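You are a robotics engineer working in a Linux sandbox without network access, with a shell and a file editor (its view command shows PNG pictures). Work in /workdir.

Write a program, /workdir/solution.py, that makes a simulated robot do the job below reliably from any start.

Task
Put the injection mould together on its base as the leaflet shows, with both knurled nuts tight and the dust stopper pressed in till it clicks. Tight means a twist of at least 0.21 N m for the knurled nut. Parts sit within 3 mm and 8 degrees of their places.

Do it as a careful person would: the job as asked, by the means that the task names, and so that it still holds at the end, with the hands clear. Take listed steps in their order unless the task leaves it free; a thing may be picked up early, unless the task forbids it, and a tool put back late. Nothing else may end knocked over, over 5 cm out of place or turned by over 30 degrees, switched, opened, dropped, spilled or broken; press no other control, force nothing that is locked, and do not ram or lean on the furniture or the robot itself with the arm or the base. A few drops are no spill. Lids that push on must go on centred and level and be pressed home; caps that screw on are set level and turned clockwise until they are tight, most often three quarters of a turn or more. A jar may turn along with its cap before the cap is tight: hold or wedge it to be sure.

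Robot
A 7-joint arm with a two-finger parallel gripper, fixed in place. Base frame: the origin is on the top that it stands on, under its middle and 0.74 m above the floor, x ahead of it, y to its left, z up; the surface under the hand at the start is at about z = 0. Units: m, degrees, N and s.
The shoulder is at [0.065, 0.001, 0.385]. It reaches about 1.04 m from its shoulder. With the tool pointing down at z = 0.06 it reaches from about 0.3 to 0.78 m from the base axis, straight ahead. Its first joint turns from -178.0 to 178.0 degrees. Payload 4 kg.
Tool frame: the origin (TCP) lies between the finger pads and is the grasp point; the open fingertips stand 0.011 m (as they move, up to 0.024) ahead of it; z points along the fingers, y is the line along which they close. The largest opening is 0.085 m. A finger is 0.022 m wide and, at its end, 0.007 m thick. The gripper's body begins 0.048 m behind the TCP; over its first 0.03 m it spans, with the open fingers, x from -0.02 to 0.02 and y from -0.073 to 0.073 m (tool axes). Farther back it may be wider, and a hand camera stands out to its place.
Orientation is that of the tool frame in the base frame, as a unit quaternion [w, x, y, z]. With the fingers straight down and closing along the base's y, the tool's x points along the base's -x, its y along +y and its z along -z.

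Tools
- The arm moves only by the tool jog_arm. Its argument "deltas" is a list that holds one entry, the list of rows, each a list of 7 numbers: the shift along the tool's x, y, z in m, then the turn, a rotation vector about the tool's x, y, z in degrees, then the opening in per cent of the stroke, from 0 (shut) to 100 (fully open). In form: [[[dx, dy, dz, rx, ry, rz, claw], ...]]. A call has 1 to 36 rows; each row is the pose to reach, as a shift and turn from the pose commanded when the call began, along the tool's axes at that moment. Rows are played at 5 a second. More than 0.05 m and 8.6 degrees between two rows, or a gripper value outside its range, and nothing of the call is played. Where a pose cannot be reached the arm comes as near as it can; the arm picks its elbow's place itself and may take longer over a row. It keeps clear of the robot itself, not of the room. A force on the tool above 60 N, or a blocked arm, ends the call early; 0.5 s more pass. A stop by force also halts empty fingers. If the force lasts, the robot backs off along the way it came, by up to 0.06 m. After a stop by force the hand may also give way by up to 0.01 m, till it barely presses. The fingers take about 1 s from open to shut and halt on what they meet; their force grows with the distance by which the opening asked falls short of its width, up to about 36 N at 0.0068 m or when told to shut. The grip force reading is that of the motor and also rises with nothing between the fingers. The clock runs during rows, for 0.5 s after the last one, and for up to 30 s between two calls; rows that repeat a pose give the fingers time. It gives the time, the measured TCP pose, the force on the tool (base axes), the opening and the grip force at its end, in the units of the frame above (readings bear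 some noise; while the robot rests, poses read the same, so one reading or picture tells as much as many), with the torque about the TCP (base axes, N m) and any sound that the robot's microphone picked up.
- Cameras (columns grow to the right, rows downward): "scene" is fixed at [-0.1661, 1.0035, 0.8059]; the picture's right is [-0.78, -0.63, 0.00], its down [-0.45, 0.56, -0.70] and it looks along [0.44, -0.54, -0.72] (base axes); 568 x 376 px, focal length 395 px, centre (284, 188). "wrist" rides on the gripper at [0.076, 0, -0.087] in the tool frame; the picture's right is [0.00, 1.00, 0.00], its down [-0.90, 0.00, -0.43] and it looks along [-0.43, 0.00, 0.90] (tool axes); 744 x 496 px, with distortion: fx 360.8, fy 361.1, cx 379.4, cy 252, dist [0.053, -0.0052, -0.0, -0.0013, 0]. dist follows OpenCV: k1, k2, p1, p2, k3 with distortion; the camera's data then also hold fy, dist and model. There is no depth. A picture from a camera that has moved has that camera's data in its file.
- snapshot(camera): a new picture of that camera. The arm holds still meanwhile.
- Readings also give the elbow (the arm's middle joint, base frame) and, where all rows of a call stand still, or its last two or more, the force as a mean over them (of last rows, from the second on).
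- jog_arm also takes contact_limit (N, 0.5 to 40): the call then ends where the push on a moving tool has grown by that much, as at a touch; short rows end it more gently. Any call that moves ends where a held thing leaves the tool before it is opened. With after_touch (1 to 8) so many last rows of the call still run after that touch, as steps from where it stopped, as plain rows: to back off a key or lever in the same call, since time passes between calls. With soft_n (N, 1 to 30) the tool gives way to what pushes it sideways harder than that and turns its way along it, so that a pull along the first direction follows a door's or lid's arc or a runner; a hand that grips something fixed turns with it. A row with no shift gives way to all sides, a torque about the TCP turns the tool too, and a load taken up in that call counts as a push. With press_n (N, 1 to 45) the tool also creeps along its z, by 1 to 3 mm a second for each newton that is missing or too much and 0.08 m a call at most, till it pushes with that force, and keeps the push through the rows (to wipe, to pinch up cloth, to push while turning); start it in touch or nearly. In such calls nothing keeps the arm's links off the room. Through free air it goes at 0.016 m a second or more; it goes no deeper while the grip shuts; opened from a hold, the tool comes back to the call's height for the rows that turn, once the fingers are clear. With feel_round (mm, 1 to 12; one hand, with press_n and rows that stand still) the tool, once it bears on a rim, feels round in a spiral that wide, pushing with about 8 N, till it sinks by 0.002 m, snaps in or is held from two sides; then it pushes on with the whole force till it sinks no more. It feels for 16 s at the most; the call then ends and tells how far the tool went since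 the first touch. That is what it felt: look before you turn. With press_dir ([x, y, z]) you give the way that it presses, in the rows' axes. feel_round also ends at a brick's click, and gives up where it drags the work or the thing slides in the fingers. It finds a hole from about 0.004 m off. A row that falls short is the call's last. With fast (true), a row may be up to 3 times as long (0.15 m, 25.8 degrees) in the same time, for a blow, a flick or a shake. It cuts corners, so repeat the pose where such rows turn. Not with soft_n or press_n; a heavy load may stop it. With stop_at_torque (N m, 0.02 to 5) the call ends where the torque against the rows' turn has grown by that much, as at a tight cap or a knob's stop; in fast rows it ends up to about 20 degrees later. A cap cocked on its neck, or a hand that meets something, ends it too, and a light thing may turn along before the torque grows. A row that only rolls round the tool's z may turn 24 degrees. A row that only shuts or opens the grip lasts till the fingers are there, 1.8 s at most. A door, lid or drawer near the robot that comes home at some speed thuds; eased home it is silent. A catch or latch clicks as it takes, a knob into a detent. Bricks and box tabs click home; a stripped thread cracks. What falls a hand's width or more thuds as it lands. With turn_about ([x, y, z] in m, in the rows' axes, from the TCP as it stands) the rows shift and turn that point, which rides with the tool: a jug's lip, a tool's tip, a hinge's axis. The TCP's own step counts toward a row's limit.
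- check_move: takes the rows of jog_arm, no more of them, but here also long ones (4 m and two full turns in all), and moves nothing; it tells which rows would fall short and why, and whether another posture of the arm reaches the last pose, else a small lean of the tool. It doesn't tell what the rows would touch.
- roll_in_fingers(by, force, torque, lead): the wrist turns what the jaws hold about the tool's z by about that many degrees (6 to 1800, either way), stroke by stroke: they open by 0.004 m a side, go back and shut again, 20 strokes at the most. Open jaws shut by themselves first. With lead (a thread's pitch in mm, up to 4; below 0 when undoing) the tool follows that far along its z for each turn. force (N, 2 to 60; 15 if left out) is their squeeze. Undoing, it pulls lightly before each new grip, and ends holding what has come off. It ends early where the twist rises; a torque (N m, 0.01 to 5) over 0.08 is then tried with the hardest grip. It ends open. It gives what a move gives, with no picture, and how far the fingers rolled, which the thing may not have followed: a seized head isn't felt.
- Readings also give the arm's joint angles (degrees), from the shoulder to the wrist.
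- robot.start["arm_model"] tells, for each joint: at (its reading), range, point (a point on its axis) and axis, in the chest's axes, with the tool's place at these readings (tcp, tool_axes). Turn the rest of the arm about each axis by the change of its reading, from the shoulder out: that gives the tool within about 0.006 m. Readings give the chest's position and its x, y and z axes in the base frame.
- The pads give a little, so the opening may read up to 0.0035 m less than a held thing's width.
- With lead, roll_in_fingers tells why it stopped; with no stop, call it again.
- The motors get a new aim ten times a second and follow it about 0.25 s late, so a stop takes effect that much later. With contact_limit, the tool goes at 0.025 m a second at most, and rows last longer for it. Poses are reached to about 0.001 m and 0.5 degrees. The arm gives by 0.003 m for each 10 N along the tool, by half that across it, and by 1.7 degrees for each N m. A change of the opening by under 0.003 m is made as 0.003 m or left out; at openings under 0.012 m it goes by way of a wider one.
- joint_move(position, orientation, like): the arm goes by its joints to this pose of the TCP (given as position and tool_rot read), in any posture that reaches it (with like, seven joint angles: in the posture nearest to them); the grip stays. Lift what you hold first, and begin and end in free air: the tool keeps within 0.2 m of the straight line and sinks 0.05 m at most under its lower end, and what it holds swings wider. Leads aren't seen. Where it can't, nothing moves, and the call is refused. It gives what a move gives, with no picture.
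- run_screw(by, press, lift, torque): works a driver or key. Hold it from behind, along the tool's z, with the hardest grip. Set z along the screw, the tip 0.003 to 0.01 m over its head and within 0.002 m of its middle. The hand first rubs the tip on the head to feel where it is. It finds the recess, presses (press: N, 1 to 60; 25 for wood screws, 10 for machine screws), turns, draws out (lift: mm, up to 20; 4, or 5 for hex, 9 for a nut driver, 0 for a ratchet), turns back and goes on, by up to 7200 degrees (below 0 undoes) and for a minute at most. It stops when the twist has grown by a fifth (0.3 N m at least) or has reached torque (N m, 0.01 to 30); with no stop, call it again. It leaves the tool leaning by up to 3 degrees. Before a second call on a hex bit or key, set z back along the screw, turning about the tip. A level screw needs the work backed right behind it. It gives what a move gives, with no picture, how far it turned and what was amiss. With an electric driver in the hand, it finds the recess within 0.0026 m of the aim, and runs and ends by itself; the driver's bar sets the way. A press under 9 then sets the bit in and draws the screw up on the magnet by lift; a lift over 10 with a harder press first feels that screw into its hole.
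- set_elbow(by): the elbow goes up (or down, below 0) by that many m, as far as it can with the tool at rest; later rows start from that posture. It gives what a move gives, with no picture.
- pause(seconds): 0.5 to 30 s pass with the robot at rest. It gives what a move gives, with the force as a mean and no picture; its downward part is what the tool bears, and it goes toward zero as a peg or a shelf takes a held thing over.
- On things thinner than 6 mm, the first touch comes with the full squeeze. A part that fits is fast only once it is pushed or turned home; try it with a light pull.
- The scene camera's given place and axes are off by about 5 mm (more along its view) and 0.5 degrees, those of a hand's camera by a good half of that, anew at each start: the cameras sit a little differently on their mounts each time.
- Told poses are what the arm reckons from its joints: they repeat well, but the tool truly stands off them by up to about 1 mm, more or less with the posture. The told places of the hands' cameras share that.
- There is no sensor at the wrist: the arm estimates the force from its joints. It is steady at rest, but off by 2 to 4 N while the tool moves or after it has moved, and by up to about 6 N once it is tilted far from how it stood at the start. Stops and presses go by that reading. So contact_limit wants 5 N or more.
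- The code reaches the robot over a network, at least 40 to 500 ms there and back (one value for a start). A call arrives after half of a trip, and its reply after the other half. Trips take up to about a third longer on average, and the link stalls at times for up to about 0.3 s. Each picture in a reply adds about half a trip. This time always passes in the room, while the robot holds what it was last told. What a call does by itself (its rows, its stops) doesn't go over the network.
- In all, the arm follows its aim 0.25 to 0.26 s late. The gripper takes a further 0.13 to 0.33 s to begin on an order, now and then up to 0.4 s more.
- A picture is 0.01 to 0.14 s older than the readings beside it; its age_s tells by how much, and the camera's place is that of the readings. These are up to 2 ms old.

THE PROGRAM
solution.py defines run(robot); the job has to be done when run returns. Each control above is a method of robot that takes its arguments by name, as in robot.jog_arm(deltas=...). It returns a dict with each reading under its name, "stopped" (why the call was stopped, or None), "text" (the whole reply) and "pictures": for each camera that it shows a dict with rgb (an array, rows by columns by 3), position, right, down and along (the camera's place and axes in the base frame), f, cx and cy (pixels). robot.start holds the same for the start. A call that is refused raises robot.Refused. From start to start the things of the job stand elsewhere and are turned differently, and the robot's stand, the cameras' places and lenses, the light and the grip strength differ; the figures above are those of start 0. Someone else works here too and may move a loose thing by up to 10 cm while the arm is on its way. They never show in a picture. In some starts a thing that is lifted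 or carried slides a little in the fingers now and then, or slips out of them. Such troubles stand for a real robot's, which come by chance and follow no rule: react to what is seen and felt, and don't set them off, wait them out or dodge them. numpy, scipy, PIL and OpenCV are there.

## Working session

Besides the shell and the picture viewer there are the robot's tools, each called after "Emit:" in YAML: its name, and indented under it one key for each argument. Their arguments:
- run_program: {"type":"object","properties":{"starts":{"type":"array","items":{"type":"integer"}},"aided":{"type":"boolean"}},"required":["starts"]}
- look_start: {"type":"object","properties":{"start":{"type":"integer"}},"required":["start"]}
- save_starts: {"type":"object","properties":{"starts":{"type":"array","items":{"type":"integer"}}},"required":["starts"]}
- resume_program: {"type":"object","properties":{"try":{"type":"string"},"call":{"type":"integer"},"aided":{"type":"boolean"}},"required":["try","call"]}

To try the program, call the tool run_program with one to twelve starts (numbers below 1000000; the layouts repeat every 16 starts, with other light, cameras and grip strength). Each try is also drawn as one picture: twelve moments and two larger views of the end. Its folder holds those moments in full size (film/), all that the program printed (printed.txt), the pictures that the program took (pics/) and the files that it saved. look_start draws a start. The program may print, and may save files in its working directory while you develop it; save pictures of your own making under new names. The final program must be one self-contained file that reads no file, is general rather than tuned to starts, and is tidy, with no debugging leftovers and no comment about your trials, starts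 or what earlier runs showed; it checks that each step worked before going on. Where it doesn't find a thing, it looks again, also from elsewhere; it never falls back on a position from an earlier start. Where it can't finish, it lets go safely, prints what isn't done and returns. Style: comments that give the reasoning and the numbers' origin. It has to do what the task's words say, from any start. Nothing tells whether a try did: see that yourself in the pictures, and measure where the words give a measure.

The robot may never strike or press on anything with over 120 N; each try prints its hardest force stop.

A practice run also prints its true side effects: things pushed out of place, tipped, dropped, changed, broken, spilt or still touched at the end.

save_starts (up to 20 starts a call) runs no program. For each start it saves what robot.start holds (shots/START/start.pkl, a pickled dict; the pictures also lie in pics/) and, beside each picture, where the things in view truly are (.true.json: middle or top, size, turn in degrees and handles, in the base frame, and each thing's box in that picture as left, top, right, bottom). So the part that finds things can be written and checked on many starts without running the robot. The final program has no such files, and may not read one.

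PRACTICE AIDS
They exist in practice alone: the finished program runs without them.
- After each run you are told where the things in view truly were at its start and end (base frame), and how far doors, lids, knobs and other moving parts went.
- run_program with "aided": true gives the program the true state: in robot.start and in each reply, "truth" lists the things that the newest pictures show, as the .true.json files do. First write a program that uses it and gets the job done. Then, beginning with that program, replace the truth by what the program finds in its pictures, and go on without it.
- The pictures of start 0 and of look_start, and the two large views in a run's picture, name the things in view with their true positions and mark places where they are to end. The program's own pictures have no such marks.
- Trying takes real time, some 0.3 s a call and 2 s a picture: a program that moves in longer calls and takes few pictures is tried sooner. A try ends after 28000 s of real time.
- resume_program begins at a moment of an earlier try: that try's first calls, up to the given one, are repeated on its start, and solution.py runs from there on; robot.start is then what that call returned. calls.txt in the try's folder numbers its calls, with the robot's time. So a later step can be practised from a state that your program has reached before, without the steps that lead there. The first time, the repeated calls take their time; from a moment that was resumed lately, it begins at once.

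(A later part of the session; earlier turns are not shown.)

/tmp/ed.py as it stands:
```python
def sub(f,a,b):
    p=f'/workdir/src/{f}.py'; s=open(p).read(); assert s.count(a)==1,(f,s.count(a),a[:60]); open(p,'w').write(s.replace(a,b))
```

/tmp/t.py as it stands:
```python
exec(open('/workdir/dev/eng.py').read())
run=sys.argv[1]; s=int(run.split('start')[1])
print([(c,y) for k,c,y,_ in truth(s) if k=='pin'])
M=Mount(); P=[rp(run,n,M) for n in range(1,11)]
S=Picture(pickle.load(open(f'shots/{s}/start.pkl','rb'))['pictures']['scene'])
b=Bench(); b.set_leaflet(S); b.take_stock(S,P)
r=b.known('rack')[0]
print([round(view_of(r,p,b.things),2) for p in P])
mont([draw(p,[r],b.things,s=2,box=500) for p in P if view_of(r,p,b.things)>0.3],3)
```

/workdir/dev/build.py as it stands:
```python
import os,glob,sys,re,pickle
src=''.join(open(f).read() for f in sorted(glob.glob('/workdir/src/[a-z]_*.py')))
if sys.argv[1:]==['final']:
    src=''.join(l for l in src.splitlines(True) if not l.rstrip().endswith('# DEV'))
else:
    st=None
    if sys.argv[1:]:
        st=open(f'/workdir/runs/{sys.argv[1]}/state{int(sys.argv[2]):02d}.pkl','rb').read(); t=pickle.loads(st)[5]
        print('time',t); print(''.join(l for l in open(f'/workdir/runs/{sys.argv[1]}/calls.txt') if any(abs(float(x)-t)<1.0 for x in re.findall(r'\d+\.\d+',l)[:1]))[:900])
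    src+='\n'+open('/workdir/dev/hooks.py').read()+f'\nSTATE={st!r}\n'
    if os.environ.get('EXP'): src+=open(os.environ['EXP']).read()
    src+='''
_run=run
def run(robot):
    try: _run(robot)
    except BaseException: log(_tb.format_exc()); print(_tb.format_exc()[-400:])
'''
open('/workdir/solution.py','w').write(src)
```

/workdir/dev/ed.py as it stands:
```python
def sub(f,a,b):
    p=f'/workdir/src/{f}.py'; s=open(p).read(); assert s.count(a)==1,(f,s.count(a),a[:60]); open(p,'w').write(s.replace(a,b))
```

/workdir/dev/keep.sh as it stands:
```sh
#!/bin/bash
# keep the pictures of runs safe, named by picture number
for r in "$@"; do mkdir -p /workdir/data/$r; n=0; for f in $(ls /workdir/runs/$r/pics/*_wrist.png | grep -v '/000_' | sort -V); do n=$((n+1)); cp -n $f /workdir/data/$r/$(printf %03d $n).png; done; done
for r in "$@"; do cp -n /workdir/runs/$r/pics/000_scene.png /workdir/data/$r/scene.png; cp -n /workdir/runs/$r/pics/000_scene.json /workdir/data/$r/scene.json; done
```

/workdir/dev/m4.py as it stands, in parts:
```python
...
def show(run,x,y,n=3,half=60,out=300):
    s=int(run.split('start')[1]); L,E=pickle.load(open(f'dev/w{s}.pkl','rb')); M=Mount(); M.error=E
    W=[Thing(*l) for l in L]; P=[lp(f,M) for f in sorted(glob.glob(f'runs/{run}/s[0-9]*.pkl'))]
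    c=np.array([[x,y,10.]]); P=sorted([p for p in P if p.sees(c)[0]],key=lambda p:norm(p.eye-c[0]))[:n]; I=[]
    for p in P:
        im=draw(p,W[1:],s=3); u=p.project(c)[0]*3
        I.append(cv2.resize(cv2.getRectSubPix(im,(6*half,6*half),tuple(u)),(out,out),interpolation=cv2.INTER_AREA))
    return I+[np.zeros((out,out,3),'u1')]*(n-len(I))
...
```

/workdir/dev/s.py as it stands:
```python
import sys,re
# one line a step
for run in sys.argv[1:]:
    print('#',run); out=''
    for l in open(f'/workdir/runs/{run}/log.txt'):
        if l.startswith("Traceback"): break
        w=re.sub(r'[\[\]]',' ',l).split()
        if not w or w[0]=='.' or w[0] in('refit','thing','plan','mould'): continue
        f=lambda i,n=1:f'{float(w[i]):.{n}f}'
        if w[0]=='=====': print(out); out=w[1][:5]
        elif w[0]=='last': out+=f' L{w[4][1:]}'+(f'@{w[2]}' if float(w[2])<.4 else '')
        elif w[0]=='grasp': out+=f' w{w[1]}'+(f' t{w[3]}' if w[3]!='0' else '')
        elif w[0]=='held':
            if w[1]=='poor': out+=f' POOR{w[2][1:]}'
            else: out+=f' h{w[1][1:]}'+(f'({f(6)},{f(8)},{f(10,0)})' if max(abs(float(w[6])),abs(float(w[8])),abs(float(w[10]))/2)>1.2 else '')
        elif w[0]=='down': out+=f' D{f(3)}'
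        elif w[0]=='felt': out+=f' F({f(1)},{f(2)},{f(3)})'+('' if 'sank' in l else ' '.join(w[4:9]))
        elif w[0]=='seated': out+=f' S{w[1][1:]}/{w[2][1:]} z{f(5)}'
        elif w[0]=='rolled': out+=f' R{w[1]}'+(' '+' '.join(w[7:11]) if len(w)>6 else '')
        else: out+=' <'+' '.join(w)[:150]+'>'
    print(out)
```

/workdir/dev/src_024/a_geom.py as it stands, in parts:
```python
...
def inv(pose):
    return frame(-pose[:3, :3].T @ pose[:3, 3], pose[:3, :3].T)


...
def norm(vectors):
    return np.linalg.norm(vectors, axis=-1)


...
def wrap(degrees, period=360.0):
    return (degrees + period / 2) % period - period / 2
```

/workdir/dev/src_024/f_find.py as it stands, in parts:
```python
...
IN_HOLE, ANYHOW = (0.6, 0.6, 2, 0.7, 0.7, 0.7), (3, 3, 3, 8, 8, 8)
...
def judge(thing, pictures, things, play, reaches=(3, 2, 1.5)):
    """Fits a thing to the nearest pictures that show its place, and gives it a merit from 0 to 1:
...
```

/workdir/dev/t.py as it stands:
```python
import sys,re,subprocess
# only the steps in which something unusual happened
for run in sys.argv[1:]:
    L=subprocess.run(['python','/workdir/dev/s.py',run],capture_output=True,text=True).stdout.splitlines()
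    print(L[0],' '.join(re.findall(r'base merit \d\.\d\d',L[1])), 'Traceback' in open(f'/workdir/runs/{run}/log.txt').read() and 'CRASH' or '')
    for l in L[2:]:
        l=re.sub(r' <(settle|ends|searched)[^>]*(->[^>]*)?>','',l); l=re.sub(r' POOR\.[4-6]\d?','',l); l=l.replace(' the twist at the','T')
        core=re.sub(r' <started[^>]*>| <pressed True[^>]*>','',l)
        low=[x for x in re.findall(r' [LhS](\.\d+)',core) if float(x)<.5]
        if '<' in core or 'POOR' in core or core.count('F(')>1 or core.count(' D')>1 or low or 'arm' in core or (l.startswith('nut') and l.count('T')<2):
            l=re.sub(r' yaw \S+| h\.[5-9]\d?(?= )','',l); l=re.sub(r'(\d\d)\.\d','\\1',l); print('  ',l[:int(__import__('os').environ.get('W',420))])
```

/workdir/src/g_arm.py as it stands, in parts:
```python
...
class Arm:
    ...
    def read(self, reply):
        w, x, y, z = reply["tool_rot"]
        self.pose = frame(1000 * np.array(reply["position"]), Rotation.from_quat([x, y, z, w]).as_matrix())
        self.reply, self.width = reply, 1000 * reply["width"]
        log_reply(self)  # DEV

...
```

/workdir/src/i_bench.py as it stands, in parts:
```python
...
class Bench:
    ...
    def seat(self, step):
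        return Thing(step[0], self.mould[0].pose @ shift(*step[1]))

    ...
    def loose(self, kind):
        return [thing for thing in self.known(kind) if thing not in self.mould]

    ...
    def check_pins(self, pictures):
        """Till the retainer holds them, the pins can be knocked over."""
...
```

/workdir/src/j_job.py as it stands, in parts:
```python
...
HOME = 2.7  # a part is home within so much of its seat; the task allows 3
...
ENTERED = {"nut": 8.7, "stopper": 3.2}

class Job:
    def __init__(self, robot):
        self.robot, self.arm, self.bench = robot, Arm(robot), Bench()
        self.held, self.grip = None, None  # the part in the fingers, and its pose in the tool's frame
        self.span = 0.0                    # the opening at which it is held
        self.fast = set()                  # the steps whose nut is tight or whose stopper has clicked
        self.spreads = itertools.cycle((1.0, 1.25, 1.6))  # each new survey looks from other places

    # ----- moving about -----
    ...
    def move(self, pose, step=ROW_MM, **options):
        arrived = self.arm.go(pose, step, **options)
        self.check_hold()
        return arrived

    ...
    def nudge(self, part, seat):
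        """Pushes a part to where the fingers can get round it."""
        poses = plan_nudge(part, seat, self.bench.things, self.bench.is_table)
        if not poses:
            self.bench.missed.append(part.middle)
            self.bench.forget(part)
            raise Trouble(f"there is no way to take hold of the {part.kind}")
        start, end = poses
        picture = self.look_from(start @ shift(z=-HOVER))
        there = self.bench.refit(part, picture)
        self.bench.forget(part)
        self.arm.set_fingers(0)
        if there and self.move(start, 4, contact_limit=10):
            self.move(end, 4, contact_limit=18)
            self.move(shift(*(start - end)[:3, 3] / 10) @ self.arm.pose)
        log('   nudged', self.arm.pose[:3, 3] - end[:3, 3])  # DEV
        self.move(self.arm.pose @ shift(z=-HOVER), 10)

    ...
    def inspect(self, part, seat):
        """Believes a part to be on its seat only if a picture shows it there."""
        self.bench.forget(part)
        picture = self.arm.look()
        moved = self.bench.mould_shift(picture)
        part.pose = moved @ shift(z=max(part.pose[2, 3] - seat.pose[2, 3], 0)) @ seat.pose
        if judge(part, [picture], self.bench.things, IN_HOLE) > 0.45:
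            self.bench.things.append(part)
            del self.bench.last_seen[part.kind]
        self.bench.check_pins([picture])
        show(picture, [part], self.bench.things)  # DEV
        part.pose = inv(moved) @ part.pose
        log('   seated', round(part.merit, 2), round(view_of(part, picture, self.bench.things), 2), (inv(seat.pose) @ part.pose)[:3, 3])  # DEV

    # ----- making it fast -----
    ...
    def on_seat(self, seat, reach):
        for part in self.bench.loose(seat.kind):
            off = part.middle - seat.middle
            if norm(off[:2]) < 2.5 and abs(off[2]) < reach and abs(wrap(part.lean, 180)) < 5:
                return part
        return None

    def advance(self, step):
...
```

Emit:
run_program:
  starts: [48,49,52,54,56,51]

```text
start 48: the program ran to its end; ended at 1900 s after 665 calls; force stops 0; side effects: none; picture: runs/026_start48/film.png
truly, at the start (base frame, m): ejector plate middle [0.435, 0.539, 0.006], turned 32.0 degrees; retainer plate middle [0.128, 0.391, 0.005], turned 122.0 degrees; core plate middle [0.117, 0.577, 0.01], turned -98.0 degrees; cavity plate middle [0.259, 0.628, 0.009], turned 129.0 degrees; ejector pin middle [0.399, 0.372, 0.048], turned -107.0 degrees; ejector pin middle [0.387, 0.334, 0.048], turned -107.0 degrees; ejector pin middle [0.376, 0.296, 0.048], turned -107.0 degrees; ejector pin middle [0.364, 0.257, 0.048], turned -107.0 degrees; spacer block middle [0.237, 0.824, 0.026], turned -75.0 degrees; core insert middle [0.165, 0.281, 0.01], turned 136.0 degrees; spacer block middle [0.344, 0.835, 0.026], turned 131.0 degrees; return spring middle [0.409, 0.07, 0.015], turned 104.0 degrees; core insert middle [0.351, 0.077, 0.01], turned 54.0 degrees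; sprue bush middle [0.386, 0.447, 0.017], turned 36.0 degrees; locating ring middle [0.001, 0.285, 0.006], turned -67.0 degrees; knurled nut middle [0.259, 0.252, 0.008], turned -126.0 degrees
truly, at the end (base frame, m): ejector plate middle [0.235, 0.424, 0.026], turned 90.0 degrees; retainer plate middle [0.235, 0.424, 0.037], turned 90.0 degrees; core plate middle [0.235, 0.424, 0.082], turned -90.0 degrees; cavity plate middle [0.235, 0.424, 0.101], turned 90.0 degrees; spacer block middle [0.235, 0.354, 0.046], turned -90.0 degrees; spacer block middle [0.235, 0.494, 0.046], turned 90.0 degrees; sprue bush middle [0.235, 0.424, 0.109], turned 53.0 degrees; locating ring middle [0.235, 0.425, 0.116], turned -81.0 degrees; knurled nut middle [0.235, 0.354, 0.118], turned -106.0 degrees; knurled nut middle [0.235, 0.494, 0.118], turned -96.0 degrees; dust stopper middle [0.235, 0.424, 0.129], turned 87.0 degrees; pin block middle [0.367, 0.267, 0.012], turned -107.0 degrees; leaflet middle [0.616, 0.412, 0.133], turned -90.0 degrees
The mould is together, both nuts are tight and the stopper has clicked in.

start 49: the program ran to its end; ended at 1857 s after 574 calls; force stops 0; side effects: none; picture: runs/026_start49/film.png
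truly, at the start (base frame, m): ejector plate middle [0.257, 0.378, 0.006], turned -75.0 degrees; retainer plate middle [0.424, 0.373, 0.005], turned -18.0 degrees; core plate middle [0.38, 0.084, 0.01], turned 156.0 degrees; cavity plate middle [0.15, 0.472, 0.009], turned -88.0 degrees; ejector pin middle [0.593, 0.394, 0.048], turned 1.0 degrees; ejector pin middle [0.633, 0.394, 0.048], turned 1.0 degrees; ejector pin middle [0.673, 0.394, 0.048], turned 1.0 degrees; ejector pin middle [0.713, 0.395, 0.048], turned 1.0 degrees; spacer block middle [0.035, 0.431, 0.026], turned 43.0 degrees; return spring middle [0.578, 0.158, 0.015], turned 70.0 degrees; core insert middle [0.869, 0.114, 0.01], turned -28.0 degrees; spacer block middle [0.065, 0.258, 0.026], turned -133.0 degrees; return spring middle [0.51, 0.13, 0.015], turned -22.0 degrees; core insert middle [0.657, 0.154, 0.01], turned 91.0 degrees; sprue bush middle [0.64, 0.323, 0.017], turned 61.0 degrees; locating ring middle [0.628, 0.247, 0.006], turned -6.0 degrees
truly, at the end (base frame, m): ejector plate middle [0.476, 0.235, 0.026], turned 180.0 degrees; retainer plate middle [0.476, 0.235, 0.037], turned 0.0 degrees; core plate middle [0.476, 0.235, 0.082], turned 180.0 degrees; cavity plate middle [0.476, 0.235, 0.101], turned 180.0 degrees; spacer block middle [0.406, 0.235, 0.046], turned 0.0 degrees; spacer block middle [0.546, 0.235, 0.046], turned 179.0 degrees; sprue bush middle [0.476, 0.236, 0.109], turned 62.0 degrees; locating ring middle [0.477, 0.235, 0.116], turned -37.0 degrees; knurled nut middle [0.546, 0.235, 0.118], turned -47.0 degrees; knurled nut middle [0.406, 0.235, 0.118], turned -68.0 degrees; dust stopper middle [0.476, 0.236, 0.129], turned -148.0 degrees; pin block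 middle [0.703, 0.395, 0.012], turned 1.0 degrees; leaflet middle [0.476, 0.619, 0.133], turned 0.0 degrees
The mould is together, both nuts are tight and the stopper has clicked in.

start 52: the program ran to its end; ended at 1977 s after 583 calls; force stops 0; side effects: none; picture: runs/026_start52/film.png
truly, at the start (base frame, m): ejector plate middle [0.257, 0.323, 0.006], turned -74.0 degrees; retainer plate middle [0.337, 0.113, 0.005], turned -12.0 degrees; core plate middle [0.274, -0.111, 0.01], turned 124.0 degrees; cavity plate middle [0.466, 0.182, 0.009], turned 133.0 degrees; ejector pin middle [0.644, -0.047, 0.048], turned -50.0 degrees; ejector pin middle [0.67, -0.078, 0.048], turned -50.0 degrees; ejector pin middle [0.696, -0.109, 0.048], turned -50.0 degrees; ejector pin middle [0.721, -0.139, 0.048], turned -50.0 degrees; spacer block middle [0.514, 0.032, 0.026], turned 76.0 degrees; return spring middle [0.574, 0.057, 0.015], turned 55.0 degrees; core insert middle [0.592, -0.27, 0.01], turned 80.0 degrees; spacer block middle [0.226, 0.049, 0.026], turned -171.0 degrees; return spring middle [0.506, -0.344, 0.015], turned 178.0 degrees; core insert middle [0.512, -0.467, 0.01], turned 143.0 degrees; sprue bush middle [0.539, -0.069, 0.017], turned -165.0 degrees; locating ring middle [0.69, -0.452, 0.006], turned -2.0 degrees
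truly, at the end (base frame, m): ejector plate middle [0.468, -0.135, 0.026], turned 135.0 degrees; retainer plate middle [0.468, -0.135, 0.037], turned -45.0 degrees; core plate middle [0.467, -0.135, 0.082], turned 135.0 degrees; cavity plate middle [0.468, -0.135, 0.101], turned 135.0 degrees; spacer block middle [0.517, -0.184, 0.046], turned -45.0 degrees; spacer block middle [0.418, -0.086, 0.046], turned 135.0 degrees; sprue bush middle [0.469, -0.135, 0.109], turned 165.0 degrees; locating ring middle [0.468, -0.135, 0.116], turned -17.0 degrees; knurled nut middle [0.517, -0.185, 0.118], turned 126.0 degrees; knurled nut middle [0.418, -0.086, 0.118], turned -64.0 degrees; dust stopper middle [0.469, -0.135, 0.129], turned 34.0 degrees; pin block middle [0.715, -0.132, 0.012], turned -50.0 degrees; leaflet middle [0.739, 0.136, 0.133], turned -45.0 degrees
Trying again: the pin is not where it seemed to be.
The mould is together, both nuts are tight and the stopper has clicked in.

start 54: the program ran to its end; ended at 1698 s after 657 calls; force stops 0; side effects: none; picture: runs/026_start54/film.png
truly, at the start (base frame, m): ejector plate middle [0.301, 0.371, 0.006], turned -157.0 degrees; retainer plate middle [0.376, 0.275, 0.005], turned 127.0 degrees; core plate middle [0.197, 0.119, 0.01], turned -51.0 degrees; cavity plate middle [0.331, 0.149, 0.009], turned -27.0 degrees; ejector pin middle [0.468, 0.065, 0.048], turned -42.0 degrees; ejector pin middle [0.498, 0.038, 0.048], turned -42.0 degrees; ejector pin middle [0.528, 0.011, 0.048], turned -42.0 degrees; ejector pin middle [0.557, -0.015, 0.048], turned -42.0 degrees; spacer block middle [0.202, 0.286, 0.026], turned -148.0 degrees; return spring middle [0.344, -0.253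, 0.015], turned 28.0 degrees; core insert middle [0.522, -0.096, 0.01], turned -91.0 degrees; spacer block middle [0.174, -0.08, 0.026], turned 165.0 degrees; return spring middle [0.364, -0.14, 0.015], turned -67.0 degrees; core insert middle [0.318, -0.197, 0.01], turned -148.0 degrees; sprue bush middle [0.469, -0.208, 0.017], turned 64.0 degrees; locating ring middle [0.598, 0.053, 0.006], turned -132.0 degrees
truly, at the end (base frame, m): ejector plate middle [0.362, -0.029, 0.026], turned 135.0 degrees; retainer plate middle [0.362, -0.029, 0.037], turned -45.0 degrees; core plate middle [0.361, -0.029, 0.082], turned -45.0 degrees; cavity plate middle [0.361, -0.029, 0.101], turned -45.0 degrees; spacer block middle [0.312, 0.02, 0.046], turned 135.0 degrees; spacer block middle [0.411, -0.079, 0.046], turned 135.0 degrees; sprue bush middle [0.362, -0.029, 0.109], turned 94.0 degrees; locating ring middle [0.362, -0.029, 0.116], turned -133.0 degrees; knurled nut middle [0.312, 0.021, 0.118], turned -167.0 degrees; knurled nut middle [0.411, -0.078, 0.118], turned -144.0 degrees; dust stopper middle [0.362, -0.029, 0.129], turned 93.0 degrees; pin block middle [0.55, -0.009, 0.012], turned -42.0 degrees; leaflet middle [0.622, 0.246, 0.133], turned -45.0 degrees
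The mould is together, both nuts are tight and the stopper has clicked in.

start 56: the program ran to its end; ended at 1657 s after 584 calls; force stops 0; side effects: none; picture: runs/026_start56/film.png
truly, at the start (base frame, m): ejector plate middle [0.413, 0.161, 0.006], turned 11.0 degrees; retainer plate middle [0.521, 0.001, 0.005], turned 46.0 degrees; core plate middle [0.216, -0.158, 0.01], turned -57.0 degrees; cavity plate middle [0.266, 0.123, 0.009], turned -25.0 degrees; ejector pin middle [0.597, -0.08, 0.048], turned -20.0 degrees; ejector pin middle [0.634, -0.094, 0.048], turned -20.0 degrees; ejector pin middle [0.672, -0.107, 0.048], turned -20.0 degrees; ejector pin middle [0.71, -0.121, 0.048], turned -20.0 degrees; spacer block middle [0.157, 0.305, 0.026], turned 146.0 degrees; return spring middle [0.587, 0.104, 0.015], turned 63.0 degrees; core insert middle [0.445, 0.061, 0.01], turned 160.0 degrees; spacer block middle [0.383, 0.373, 0.026], turned 58.0 degrees; return spring middle [0.62, -0.216, 0.015], turned -155.0 degrees; core insert middle [0.452, -0.371, 0.01], turned -12.0 degrees; sprue bush middle [0.589, -0.011, 0.017], turned 172.0 degrees; locating ring middle [0.45, -0.269, 0.006], turned 22.0 degrees
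truly, at the end (base frame, m): ejector plate middle [0.432, -0.1, 0.026], turned -45.0 degrees; retainer plate middle [0.432, -0.1, 0.037], turned -45.0 degrees; core plate middle [0.432, -0.1, 0.082], turned -45.0 degrees; cavity plate middle [0.433, -0.1, 0.101], turned -45.0 degrees; spacer block middle [0.383, -0.051, 0.046], turned -45.0 degrees; spacer block middle [0.482, -0.149, 0.046], turned -45.0 degrees; sprue bush middle [0.433, -0.1, 0.109], turned 158.0 degrees; locating ring middle [0.433, -0.1, 0.116], turned 35.0 degrees; knurled nut middle [0.383, -0.05, 0.118], turned 153.0 degrees; knurled nut middle [0.482, -0.149, 0.118], turned -128.0 degrees; dust stopper middle [0.433, -0.1, 0.129], turned -136.0 degrees; pin block middle [0.7, -0.117, 0.012], turned -20.0 degrees; leaflet middle [0.712, 0.166, 0.133], turned -44.0 degrees
Trying again: the stopper slipped from the fingers.
The mould is together, both nuts are tight and the stopper has clicked in.

start 51: the program ran to its end; ended at 1695 s after 609 calls; force stops 0; side effects: none; picture: runs/026_start51/film.png
truly, at the start (base frame, m): ejector plate middle [0.498, 0.112, 0.006], turned -15.0 degrees; retainer plate middle [0.583, -0.223, 0.005], turned 2.0 degrees; core plate middle [0.289, -0.112, 0.01], turned -85.0 degrees; cavity plate middle [0.263, 0.116, 0.009], turned -35.0 degrees; ejector pin middle [0.61, -0.027, 0.048], turned -50.0 degrees; ejector pin middle [0.636, -0.058, 0.048], turned -50.0 degrees; ejector pin middle [0.662, -0.088, 0.048], turned -50.0 degrees; ejector pin middle [0.688, -0.119, 0.048], turned -50.0 degrees; spacer block middle [0.295, 0.208, 0.026], turned 105.0 degrees; return spring middle [0.494, -0.029, 0.015], turned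 145.0 degrees; core insert middle [0.463, -0.3, 0.01], turned 8.0 degrees; spacer block middle [0.24, 0.014, 0.026], turned -33.0 degrees; return spring middle [0.791, -0.098, 0.015], turned -156.0 degrees; core insert middle [0.823, -0.253, 0.01], turned 166.0 degrees; sprue bush middle [0.694, -0.014, 0.017], turned 155.0 degrees; locating ring middle [0.549, -0.35, 0.006], turned 138.0 degrees
truly, at the end (base frame, m): ejector plate middle [0.433, -0.1, 0.026], turned -45.0 degrees; retainer plate middle [0.432, -0.1, 0.037], turned -45.0 degrees; core plate middle [0.431, -0.1, 0.082], turned -45.0 degrees; cavity plate middle [0.432, -0.1, 0.101], turned -45.0 degrees; spacer block middle [0.383, -0.05, 0.046], turned -45.0 degrees; spacer block middle [0.482, -0.149, 0.046], turned -45.0 degrees; sprue bush middle [0.433, -0.1, 0.109], turned 142.0 degrees; locating ring middle [0.433, -0.1, 0.116], turned 120.0 degrees; knurled nut middle [0.383, -0.05, 0.118], turned -19.0 degrees; knurled nut middle [0.482, -0.149, 0.118], turned -34.0 degrees; dust stopper middle [0.433, -0.1, 0.129], turned 20.0 degrees; pin block middle [0.681, -0.111, 0.012], turned -50.0 degrees; leaflet middle [0.703, 0.172, 0.133], turned -45.0 degrees
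Trying again: the spring is no longer there.
The mould is together, both nuts are tight and the stopper has clicked in.
```

```bash
cd /workdir && R=$(cd runs; ls -d 026_*); dev/keep.sh $R; W=700 python dev/t.py $R
```

```text
# 026_start48 base merit 0.63 
   space L.62 w56 t30 <set down -0.8 spacer 5.0 628 25 tilt 0 m 0.74> L.83 w56 D0.3 S.81/.93 z-0.1
   space L.77 w26 t38 <set down 0.1 spacer 5.2 629 26 tilt 0 m 0.66> L.7 w56 D0.1 S.62/.94 z-0.3
   sprin L.63 w14 t37 <set down 0.4 spring 419 0.2 15 tilt 0 m 0.75> L.73 w14 D0.2 S.79/.5 z0.2
   nut L.68 w29 t30 <set down -0.2 nut 414 62 7.8 tilt 0 m 0.73> L.71 w30 D7.2 <started 6.8 6.8> S.8/.0 z7.1 R4.8 R2.1 R1.1T R0.9T S.75/.64 z-0.2
   stopp L.67 w21 t7 h.4 <set down 0.4 stopper 59 359 10 tilt 90 m 0.52> L.79 w19 t37 D1.7 S.62/.8 z1.6 <pressed True -1.1 -2.1, -10, 45> S.61/.8 z0.3
# 026_start49 base merit 0.60 
   inser L.62 w20 D8.5 F(0.3,-1.5,-1.2) S.07/.71 z1.5 <search insert 457. 235. 92. pictures to 93> <hole insert 456 235 92 tilt 0 m 0.79>
   inser L.73 w35 t30 h.72(-1.5,-4.0,-13) D21 F(-0.6,1.1,21) h.74(1.9,4.2,11) D-0.8 S.76/.72 z2.5
# 026_start51 base merit 0.59 
   sprin <!! trouble the spring is no longer there 781 -95 112 655> <search spring 790. -98. 15. pictures to 75> L.68 w14 D-0.1 S.79/.92 z0.9
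   inser L.68 w34 t23 D9.3 F(-0.2,-0.3,-1.7) S.71/.72 z2.9 L.6 w34 h.76(-2.7,2.7,-3) D8.7 F(-1.0,0.4,-1.3) S.74/.71 z0.9
# 026_start52 base merit 0.56 
   pin <gone pin 90 -242 5.4 tilt 94 m 0.24> <!! trouble the pin is not where it seemed to be 111 -257 96 552> <search pin 91. -243. 5. pictures to 55> <search pin 715. -132. 12. pictures to 58> <hole pin 695 -109 47 tilt 0 m 0.53> L.52 w6.0 D0.1 S.72/.57 z-0.4
   nut L.67 w29 D7.2 <started 6.6 6.6> S.64/.0 z6.2 R4.0 R1.5 R-0.2T R-0.5 S.66/.67 z-0.2
   stopp L.63 w20 t15 D1.4 S.45/.8 z0.9 <search stopper 469. -135. 130. pictures to 145> <hole stopper 468 -135 130 tilt 0 m 0.61> <pressed True -1.6 -12, 3.3, 46> S.62/.56 z-0.6
# 026_start54 base merit 0.60 
   core <nudged -543 -426 3.22> <search core 197. 120. 10. pictures to 81> <nudged -519 -578 0.61> <search core 205. 129. 10. pictures to 86> <nudged -377 -50 3.49> <search core 209. 134. 10. pictures to 91> <gone cavity 330 149 8.9 tilt 0 m 0.17> <nudged -475 -638 0.01> <search core 223. 154. 10. pictures to 96> <nudged -7.96 -612 -0.29> <search core 228. 161. 10. pictures to 101> <gone cavity 334 154 9.0 tilt 0 m 0.09> L.77 w55 t7 D0.2 S.77/.91 z-0.1
   inser L.7 w20 D9.2 F(-0.6,-1.1,-0.7) h.73(1.2,-1.2,2) S.05/.71 z-0.2 <search insert 376. -43. 92. pictures to 118> <hole insert 375 -43 92 tilt 1 m 0.80>
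# 026_start56 base merit 0.60 
   pin <hole pin 596 -78 48 tilt 0 m 0.71> L.58 w6.1 D0.6 S.62/.85 z1.3
   pin <gone pin 543 -67 4.6 tilt 93 m 0.20> <hole pin 634 -92 47 tilt 0 m 0.47> L.69 w6.1 D1.2 S.74/.57 z0.6
   pin L.61 w6.1 D0.5 S.46/.57 z0.3
   stopp L.33 w20 <!! trouble the stopper slipped from the fingers 454 -267 51. 1499> <search stopper 456. -268. 25. pictures to 135> L.71 w19 t37 D1.6 S.55/.8 z1.6 <pressed True -1.1 -10, 1.6, 46> S.65/.56 z-0.1
```

View /workdir/runs/026_start52/film.png

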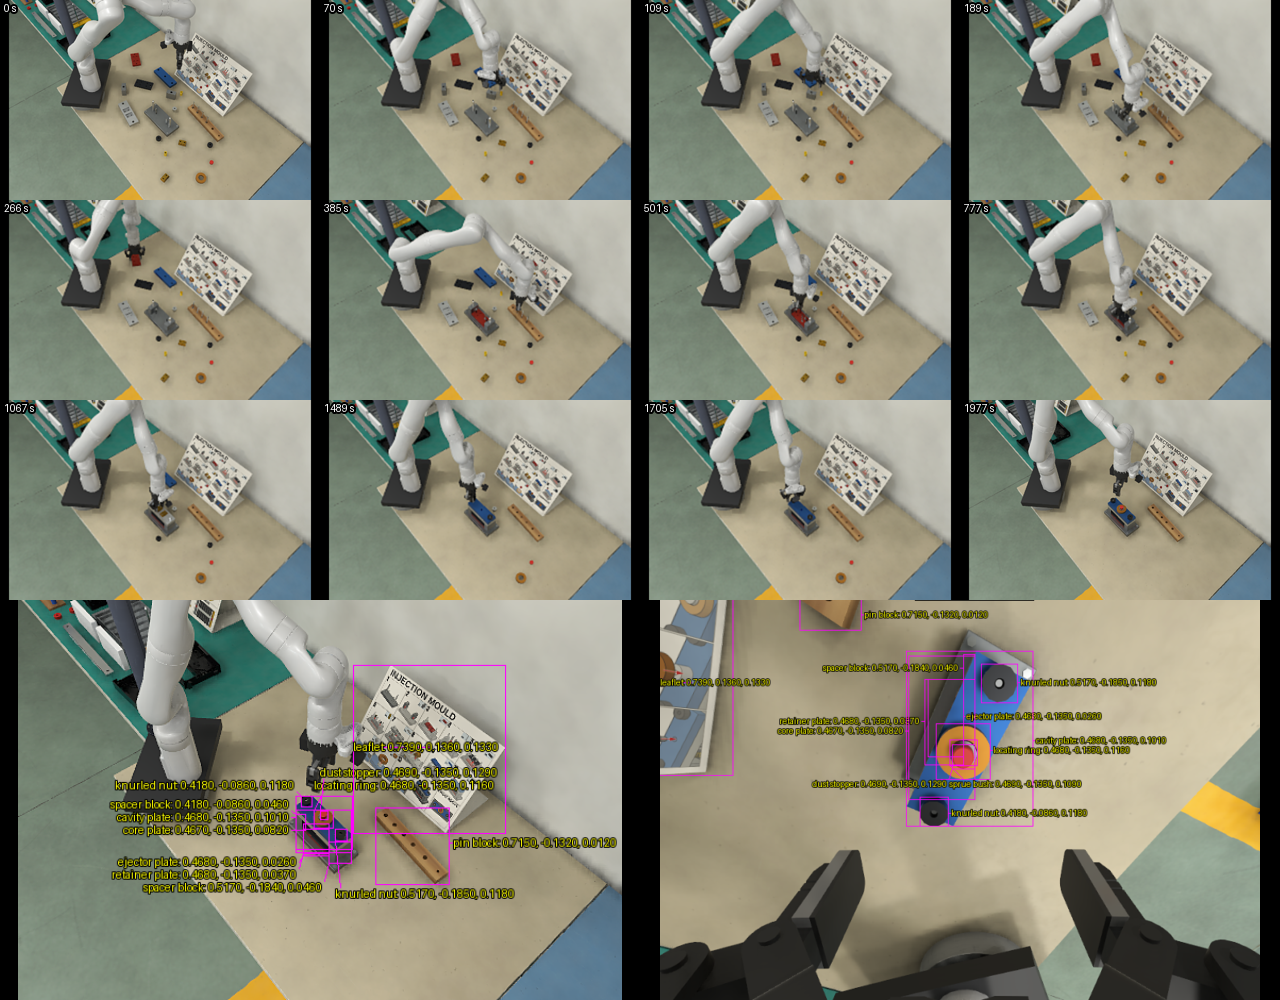

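```bash
cd /workdir && sed -i "s/l=re.sub(r'(\\\\d\\\\d)\\\\.\\\\d','/l=re.sub(r'(\\\\d\\\\d)\\\\.\\\\d+','/" dev/t.py; grep -c 'd+' dev/t.py; grep -B4 'nudged' runs/026_start54/log.txt | grep -v miss | sed -E 's/ T \[[^]]*\]//' | cut -c1-230
```

```text
2
      . t 587.1 p [224.3  59.6  32.8] F [0.6, -1.8, -0.8] w 0.0 g 26.2 q [ 34  56   8 132  -6  18  17] stopped in row 10: the force on the tool changed by as much as was asked; the commanded pose now lies on the row's line, as far
      . t 587.1 p [224.3  59.6  32.8] F [0.6, -1.8, -0.8] w 0.0 g 26.2 q [ 34  56   8 132  -6  18  17] stopped in row 10: the force on the tool changed by as much as was asked; the commanded pose now lies on the row's line, as far
      . t 588.1 p [217.3  54.4  33.1] F [0.7, 0.8, 0.2] w 0.0 g 26.8 q [ 34  56   8 134  -6  16  17] 
   nudged [-54.23 -42.96   3.22]
--
      . t 640.7 p [236.   66.8  31. ] F [1.0, 2.9, -2.3] w 0.0 g 29.2 q [ 38  56   8 131   0  18  16] stopped in row 8: the force on the tool changed by as much as was asked; the commanded pose now lies on the row's line, as far a
      . t 640.7 p [236.   66.8  31. ] F [1.0, 2.9, -2.3] w 0.0 g 29.2 q [ 38  56   8 131   0  18  16] stopped in row 8: the force on the tool changed by as much as was asked; the commanded pose now lies on the row's line, as far a
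      . t 641.7 p [230.4  60.2  30.5] F [1.6, 1.8, -2.4] w 0.0 g 28.8 q [ 37  56   8 133   0  16  17] 
   nudged [-51.99 -57.28   0.61]
--
      . t 694.2 p [202.2 125.5  33.3] F [1.2, -0.7, -2.2] w 0.0 g 30.1 q [ 49  57   3 124   2  30   5] stopped in row 12: the force on the tool changed by as much as was asked; the commanded pose now lies on the row's line, as far
      . t 694.2 p [202.2 125.5  33.3] F [1.2, -0.7, -2.2] w 0.0 g 30.1 q [ 49  57   3 124   2  30   5] stopped in row 12: the force on the tool changed by as much as was asked; the commanded pose now lies on the row's line, as far
      . t 695.1 p [196.6 118.5  33.2] F [0.6, 1.2, -0.7] w 0.0 g 29.5 q [ 49  57   3 126   2  28   5] 
   nudged [-37.87 -50.8    3.49]
--
      . t 754.0 p [206.6 132.4  30.8] F [1.6, -0.1, -1.2] w 0.0 g 26.7 q [ 49  57   2 123   2  30   4] stopped in row 8: the force on the tool changed by as much as was asked; the commanded pose now lies on the row's line, as far 
      . t 754.0 p [206.6 132.4  30.8] F [1.6, -0.1, -1.2] w 0.0 g 26.7 q [ 49  57   2 123   2  30   4] stopped in row 8: the force on the tool changed by as much as was asked; the commanded pose now lies on the row's line, as far 
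      . t 755.0 p [201.7 125.3  29.8] F [0.7, 1.7, -1.0] w 0.0 g 26.5 q [ 49  57   3 125   2  27   4] 
   nudged [-47.35 -63.88   0.01]
--
      . t 812.7 p [224.3 138.4  31. ] F [1.0, 0.8, -1.5] w 0.0 g 30.3 q [ 62  57   5 124  17  28   8] stopped in row 12: the force on the tool changed by as much as was asked; the commanded pose now lies on the row's line, as far 
      . t 812.7 p [224.3 138.4  31. ] F [1.0, 0.8, -1.5] w 0.0 g 30.3 q [ 62  57   5 124  17  28   8] stopped in row 12: the force on the tool changed by as much as was asked; the commanded pose now lies on the row's line, as far 
      . t 813.7 p [223.6 130.4  29.4] F [-0.9, -0.3, -0.6] w 0.0 g 30.1 q [ 62  57   6 126  18  25   8] 
   nudged [ -7.96 -61.92  -0.29]
```

```bash
cd /workdir && python - <<'E'
exec(open('dev/ed.py').read())
sub('j_job','''            self.move(end, 4, contact_limit=18)
''','''            left = np.inf  # a plate goes by jerks; it is pushed on for as long as it gives way
            while norm((end - self.arm.pose)[:3, 3]) < left - 3:
                left = norm((end - self.arm.pose)[:3, 3])
                if self.move(end, 4, contact_limit=18):
                    break
''')
sub('j_job','''        if judge(part, [picture], self.bench.things, IN_HOLE) > 0.45:
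            self.bench.things.append(part)
            del self.bench.last_seen[part.kind]
        self.bench.check_pins([picture])
        show(picture, [part], self.bench.things)  # DEV
        part.pose = inv(moved) @ part.pose
''','''        judge(part, [picture], self.bench.things, IN_HOLE)
        show(picture, [part], self.bench.things)  # DEV
        part.pose = inv(moved) @ part.pose
        if part.merit > 0.45 and sits_on(seat, part, ENTERED.get(part.kind, HOME - 1) + 1):
            self.bench.things.append(part)
            del self.bench.last_seen[part.kind]
        self.bench.check_pins([picture])
''')
sub('j_job','''        """Believes a part to be on its seat only if a picture shows it there."""''',
'''        """Believes a part to be on its seat only if a picture shows it there; else it counts as
        missing, and is looked for from several sides."""''')
sub('j_job','''        for part in self.bench.loose(seat.kind):
            off = part.middle - seat.middle
            if norm(off[:2]) < 2.5 and abs(off[2]) < reach and abs(wrap(part.lean, 180)) < 5:
                return part
        return None
''','''        return next((part for part in self.bench.loose(seat.kind) if sits_on(seat, part, reach)), None)
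''')
sub('j_job','''class Job:''','''def sits_on(seat, part, reach):
    off = part.middle - seat.middle
    return norm(off[:2]) < 2.5 and abs(off[2]) < reach and abs(wrap(part.lean, 180)) < 5


class Job:''')
E
python dev/build.py
```

```text
(no output)
```

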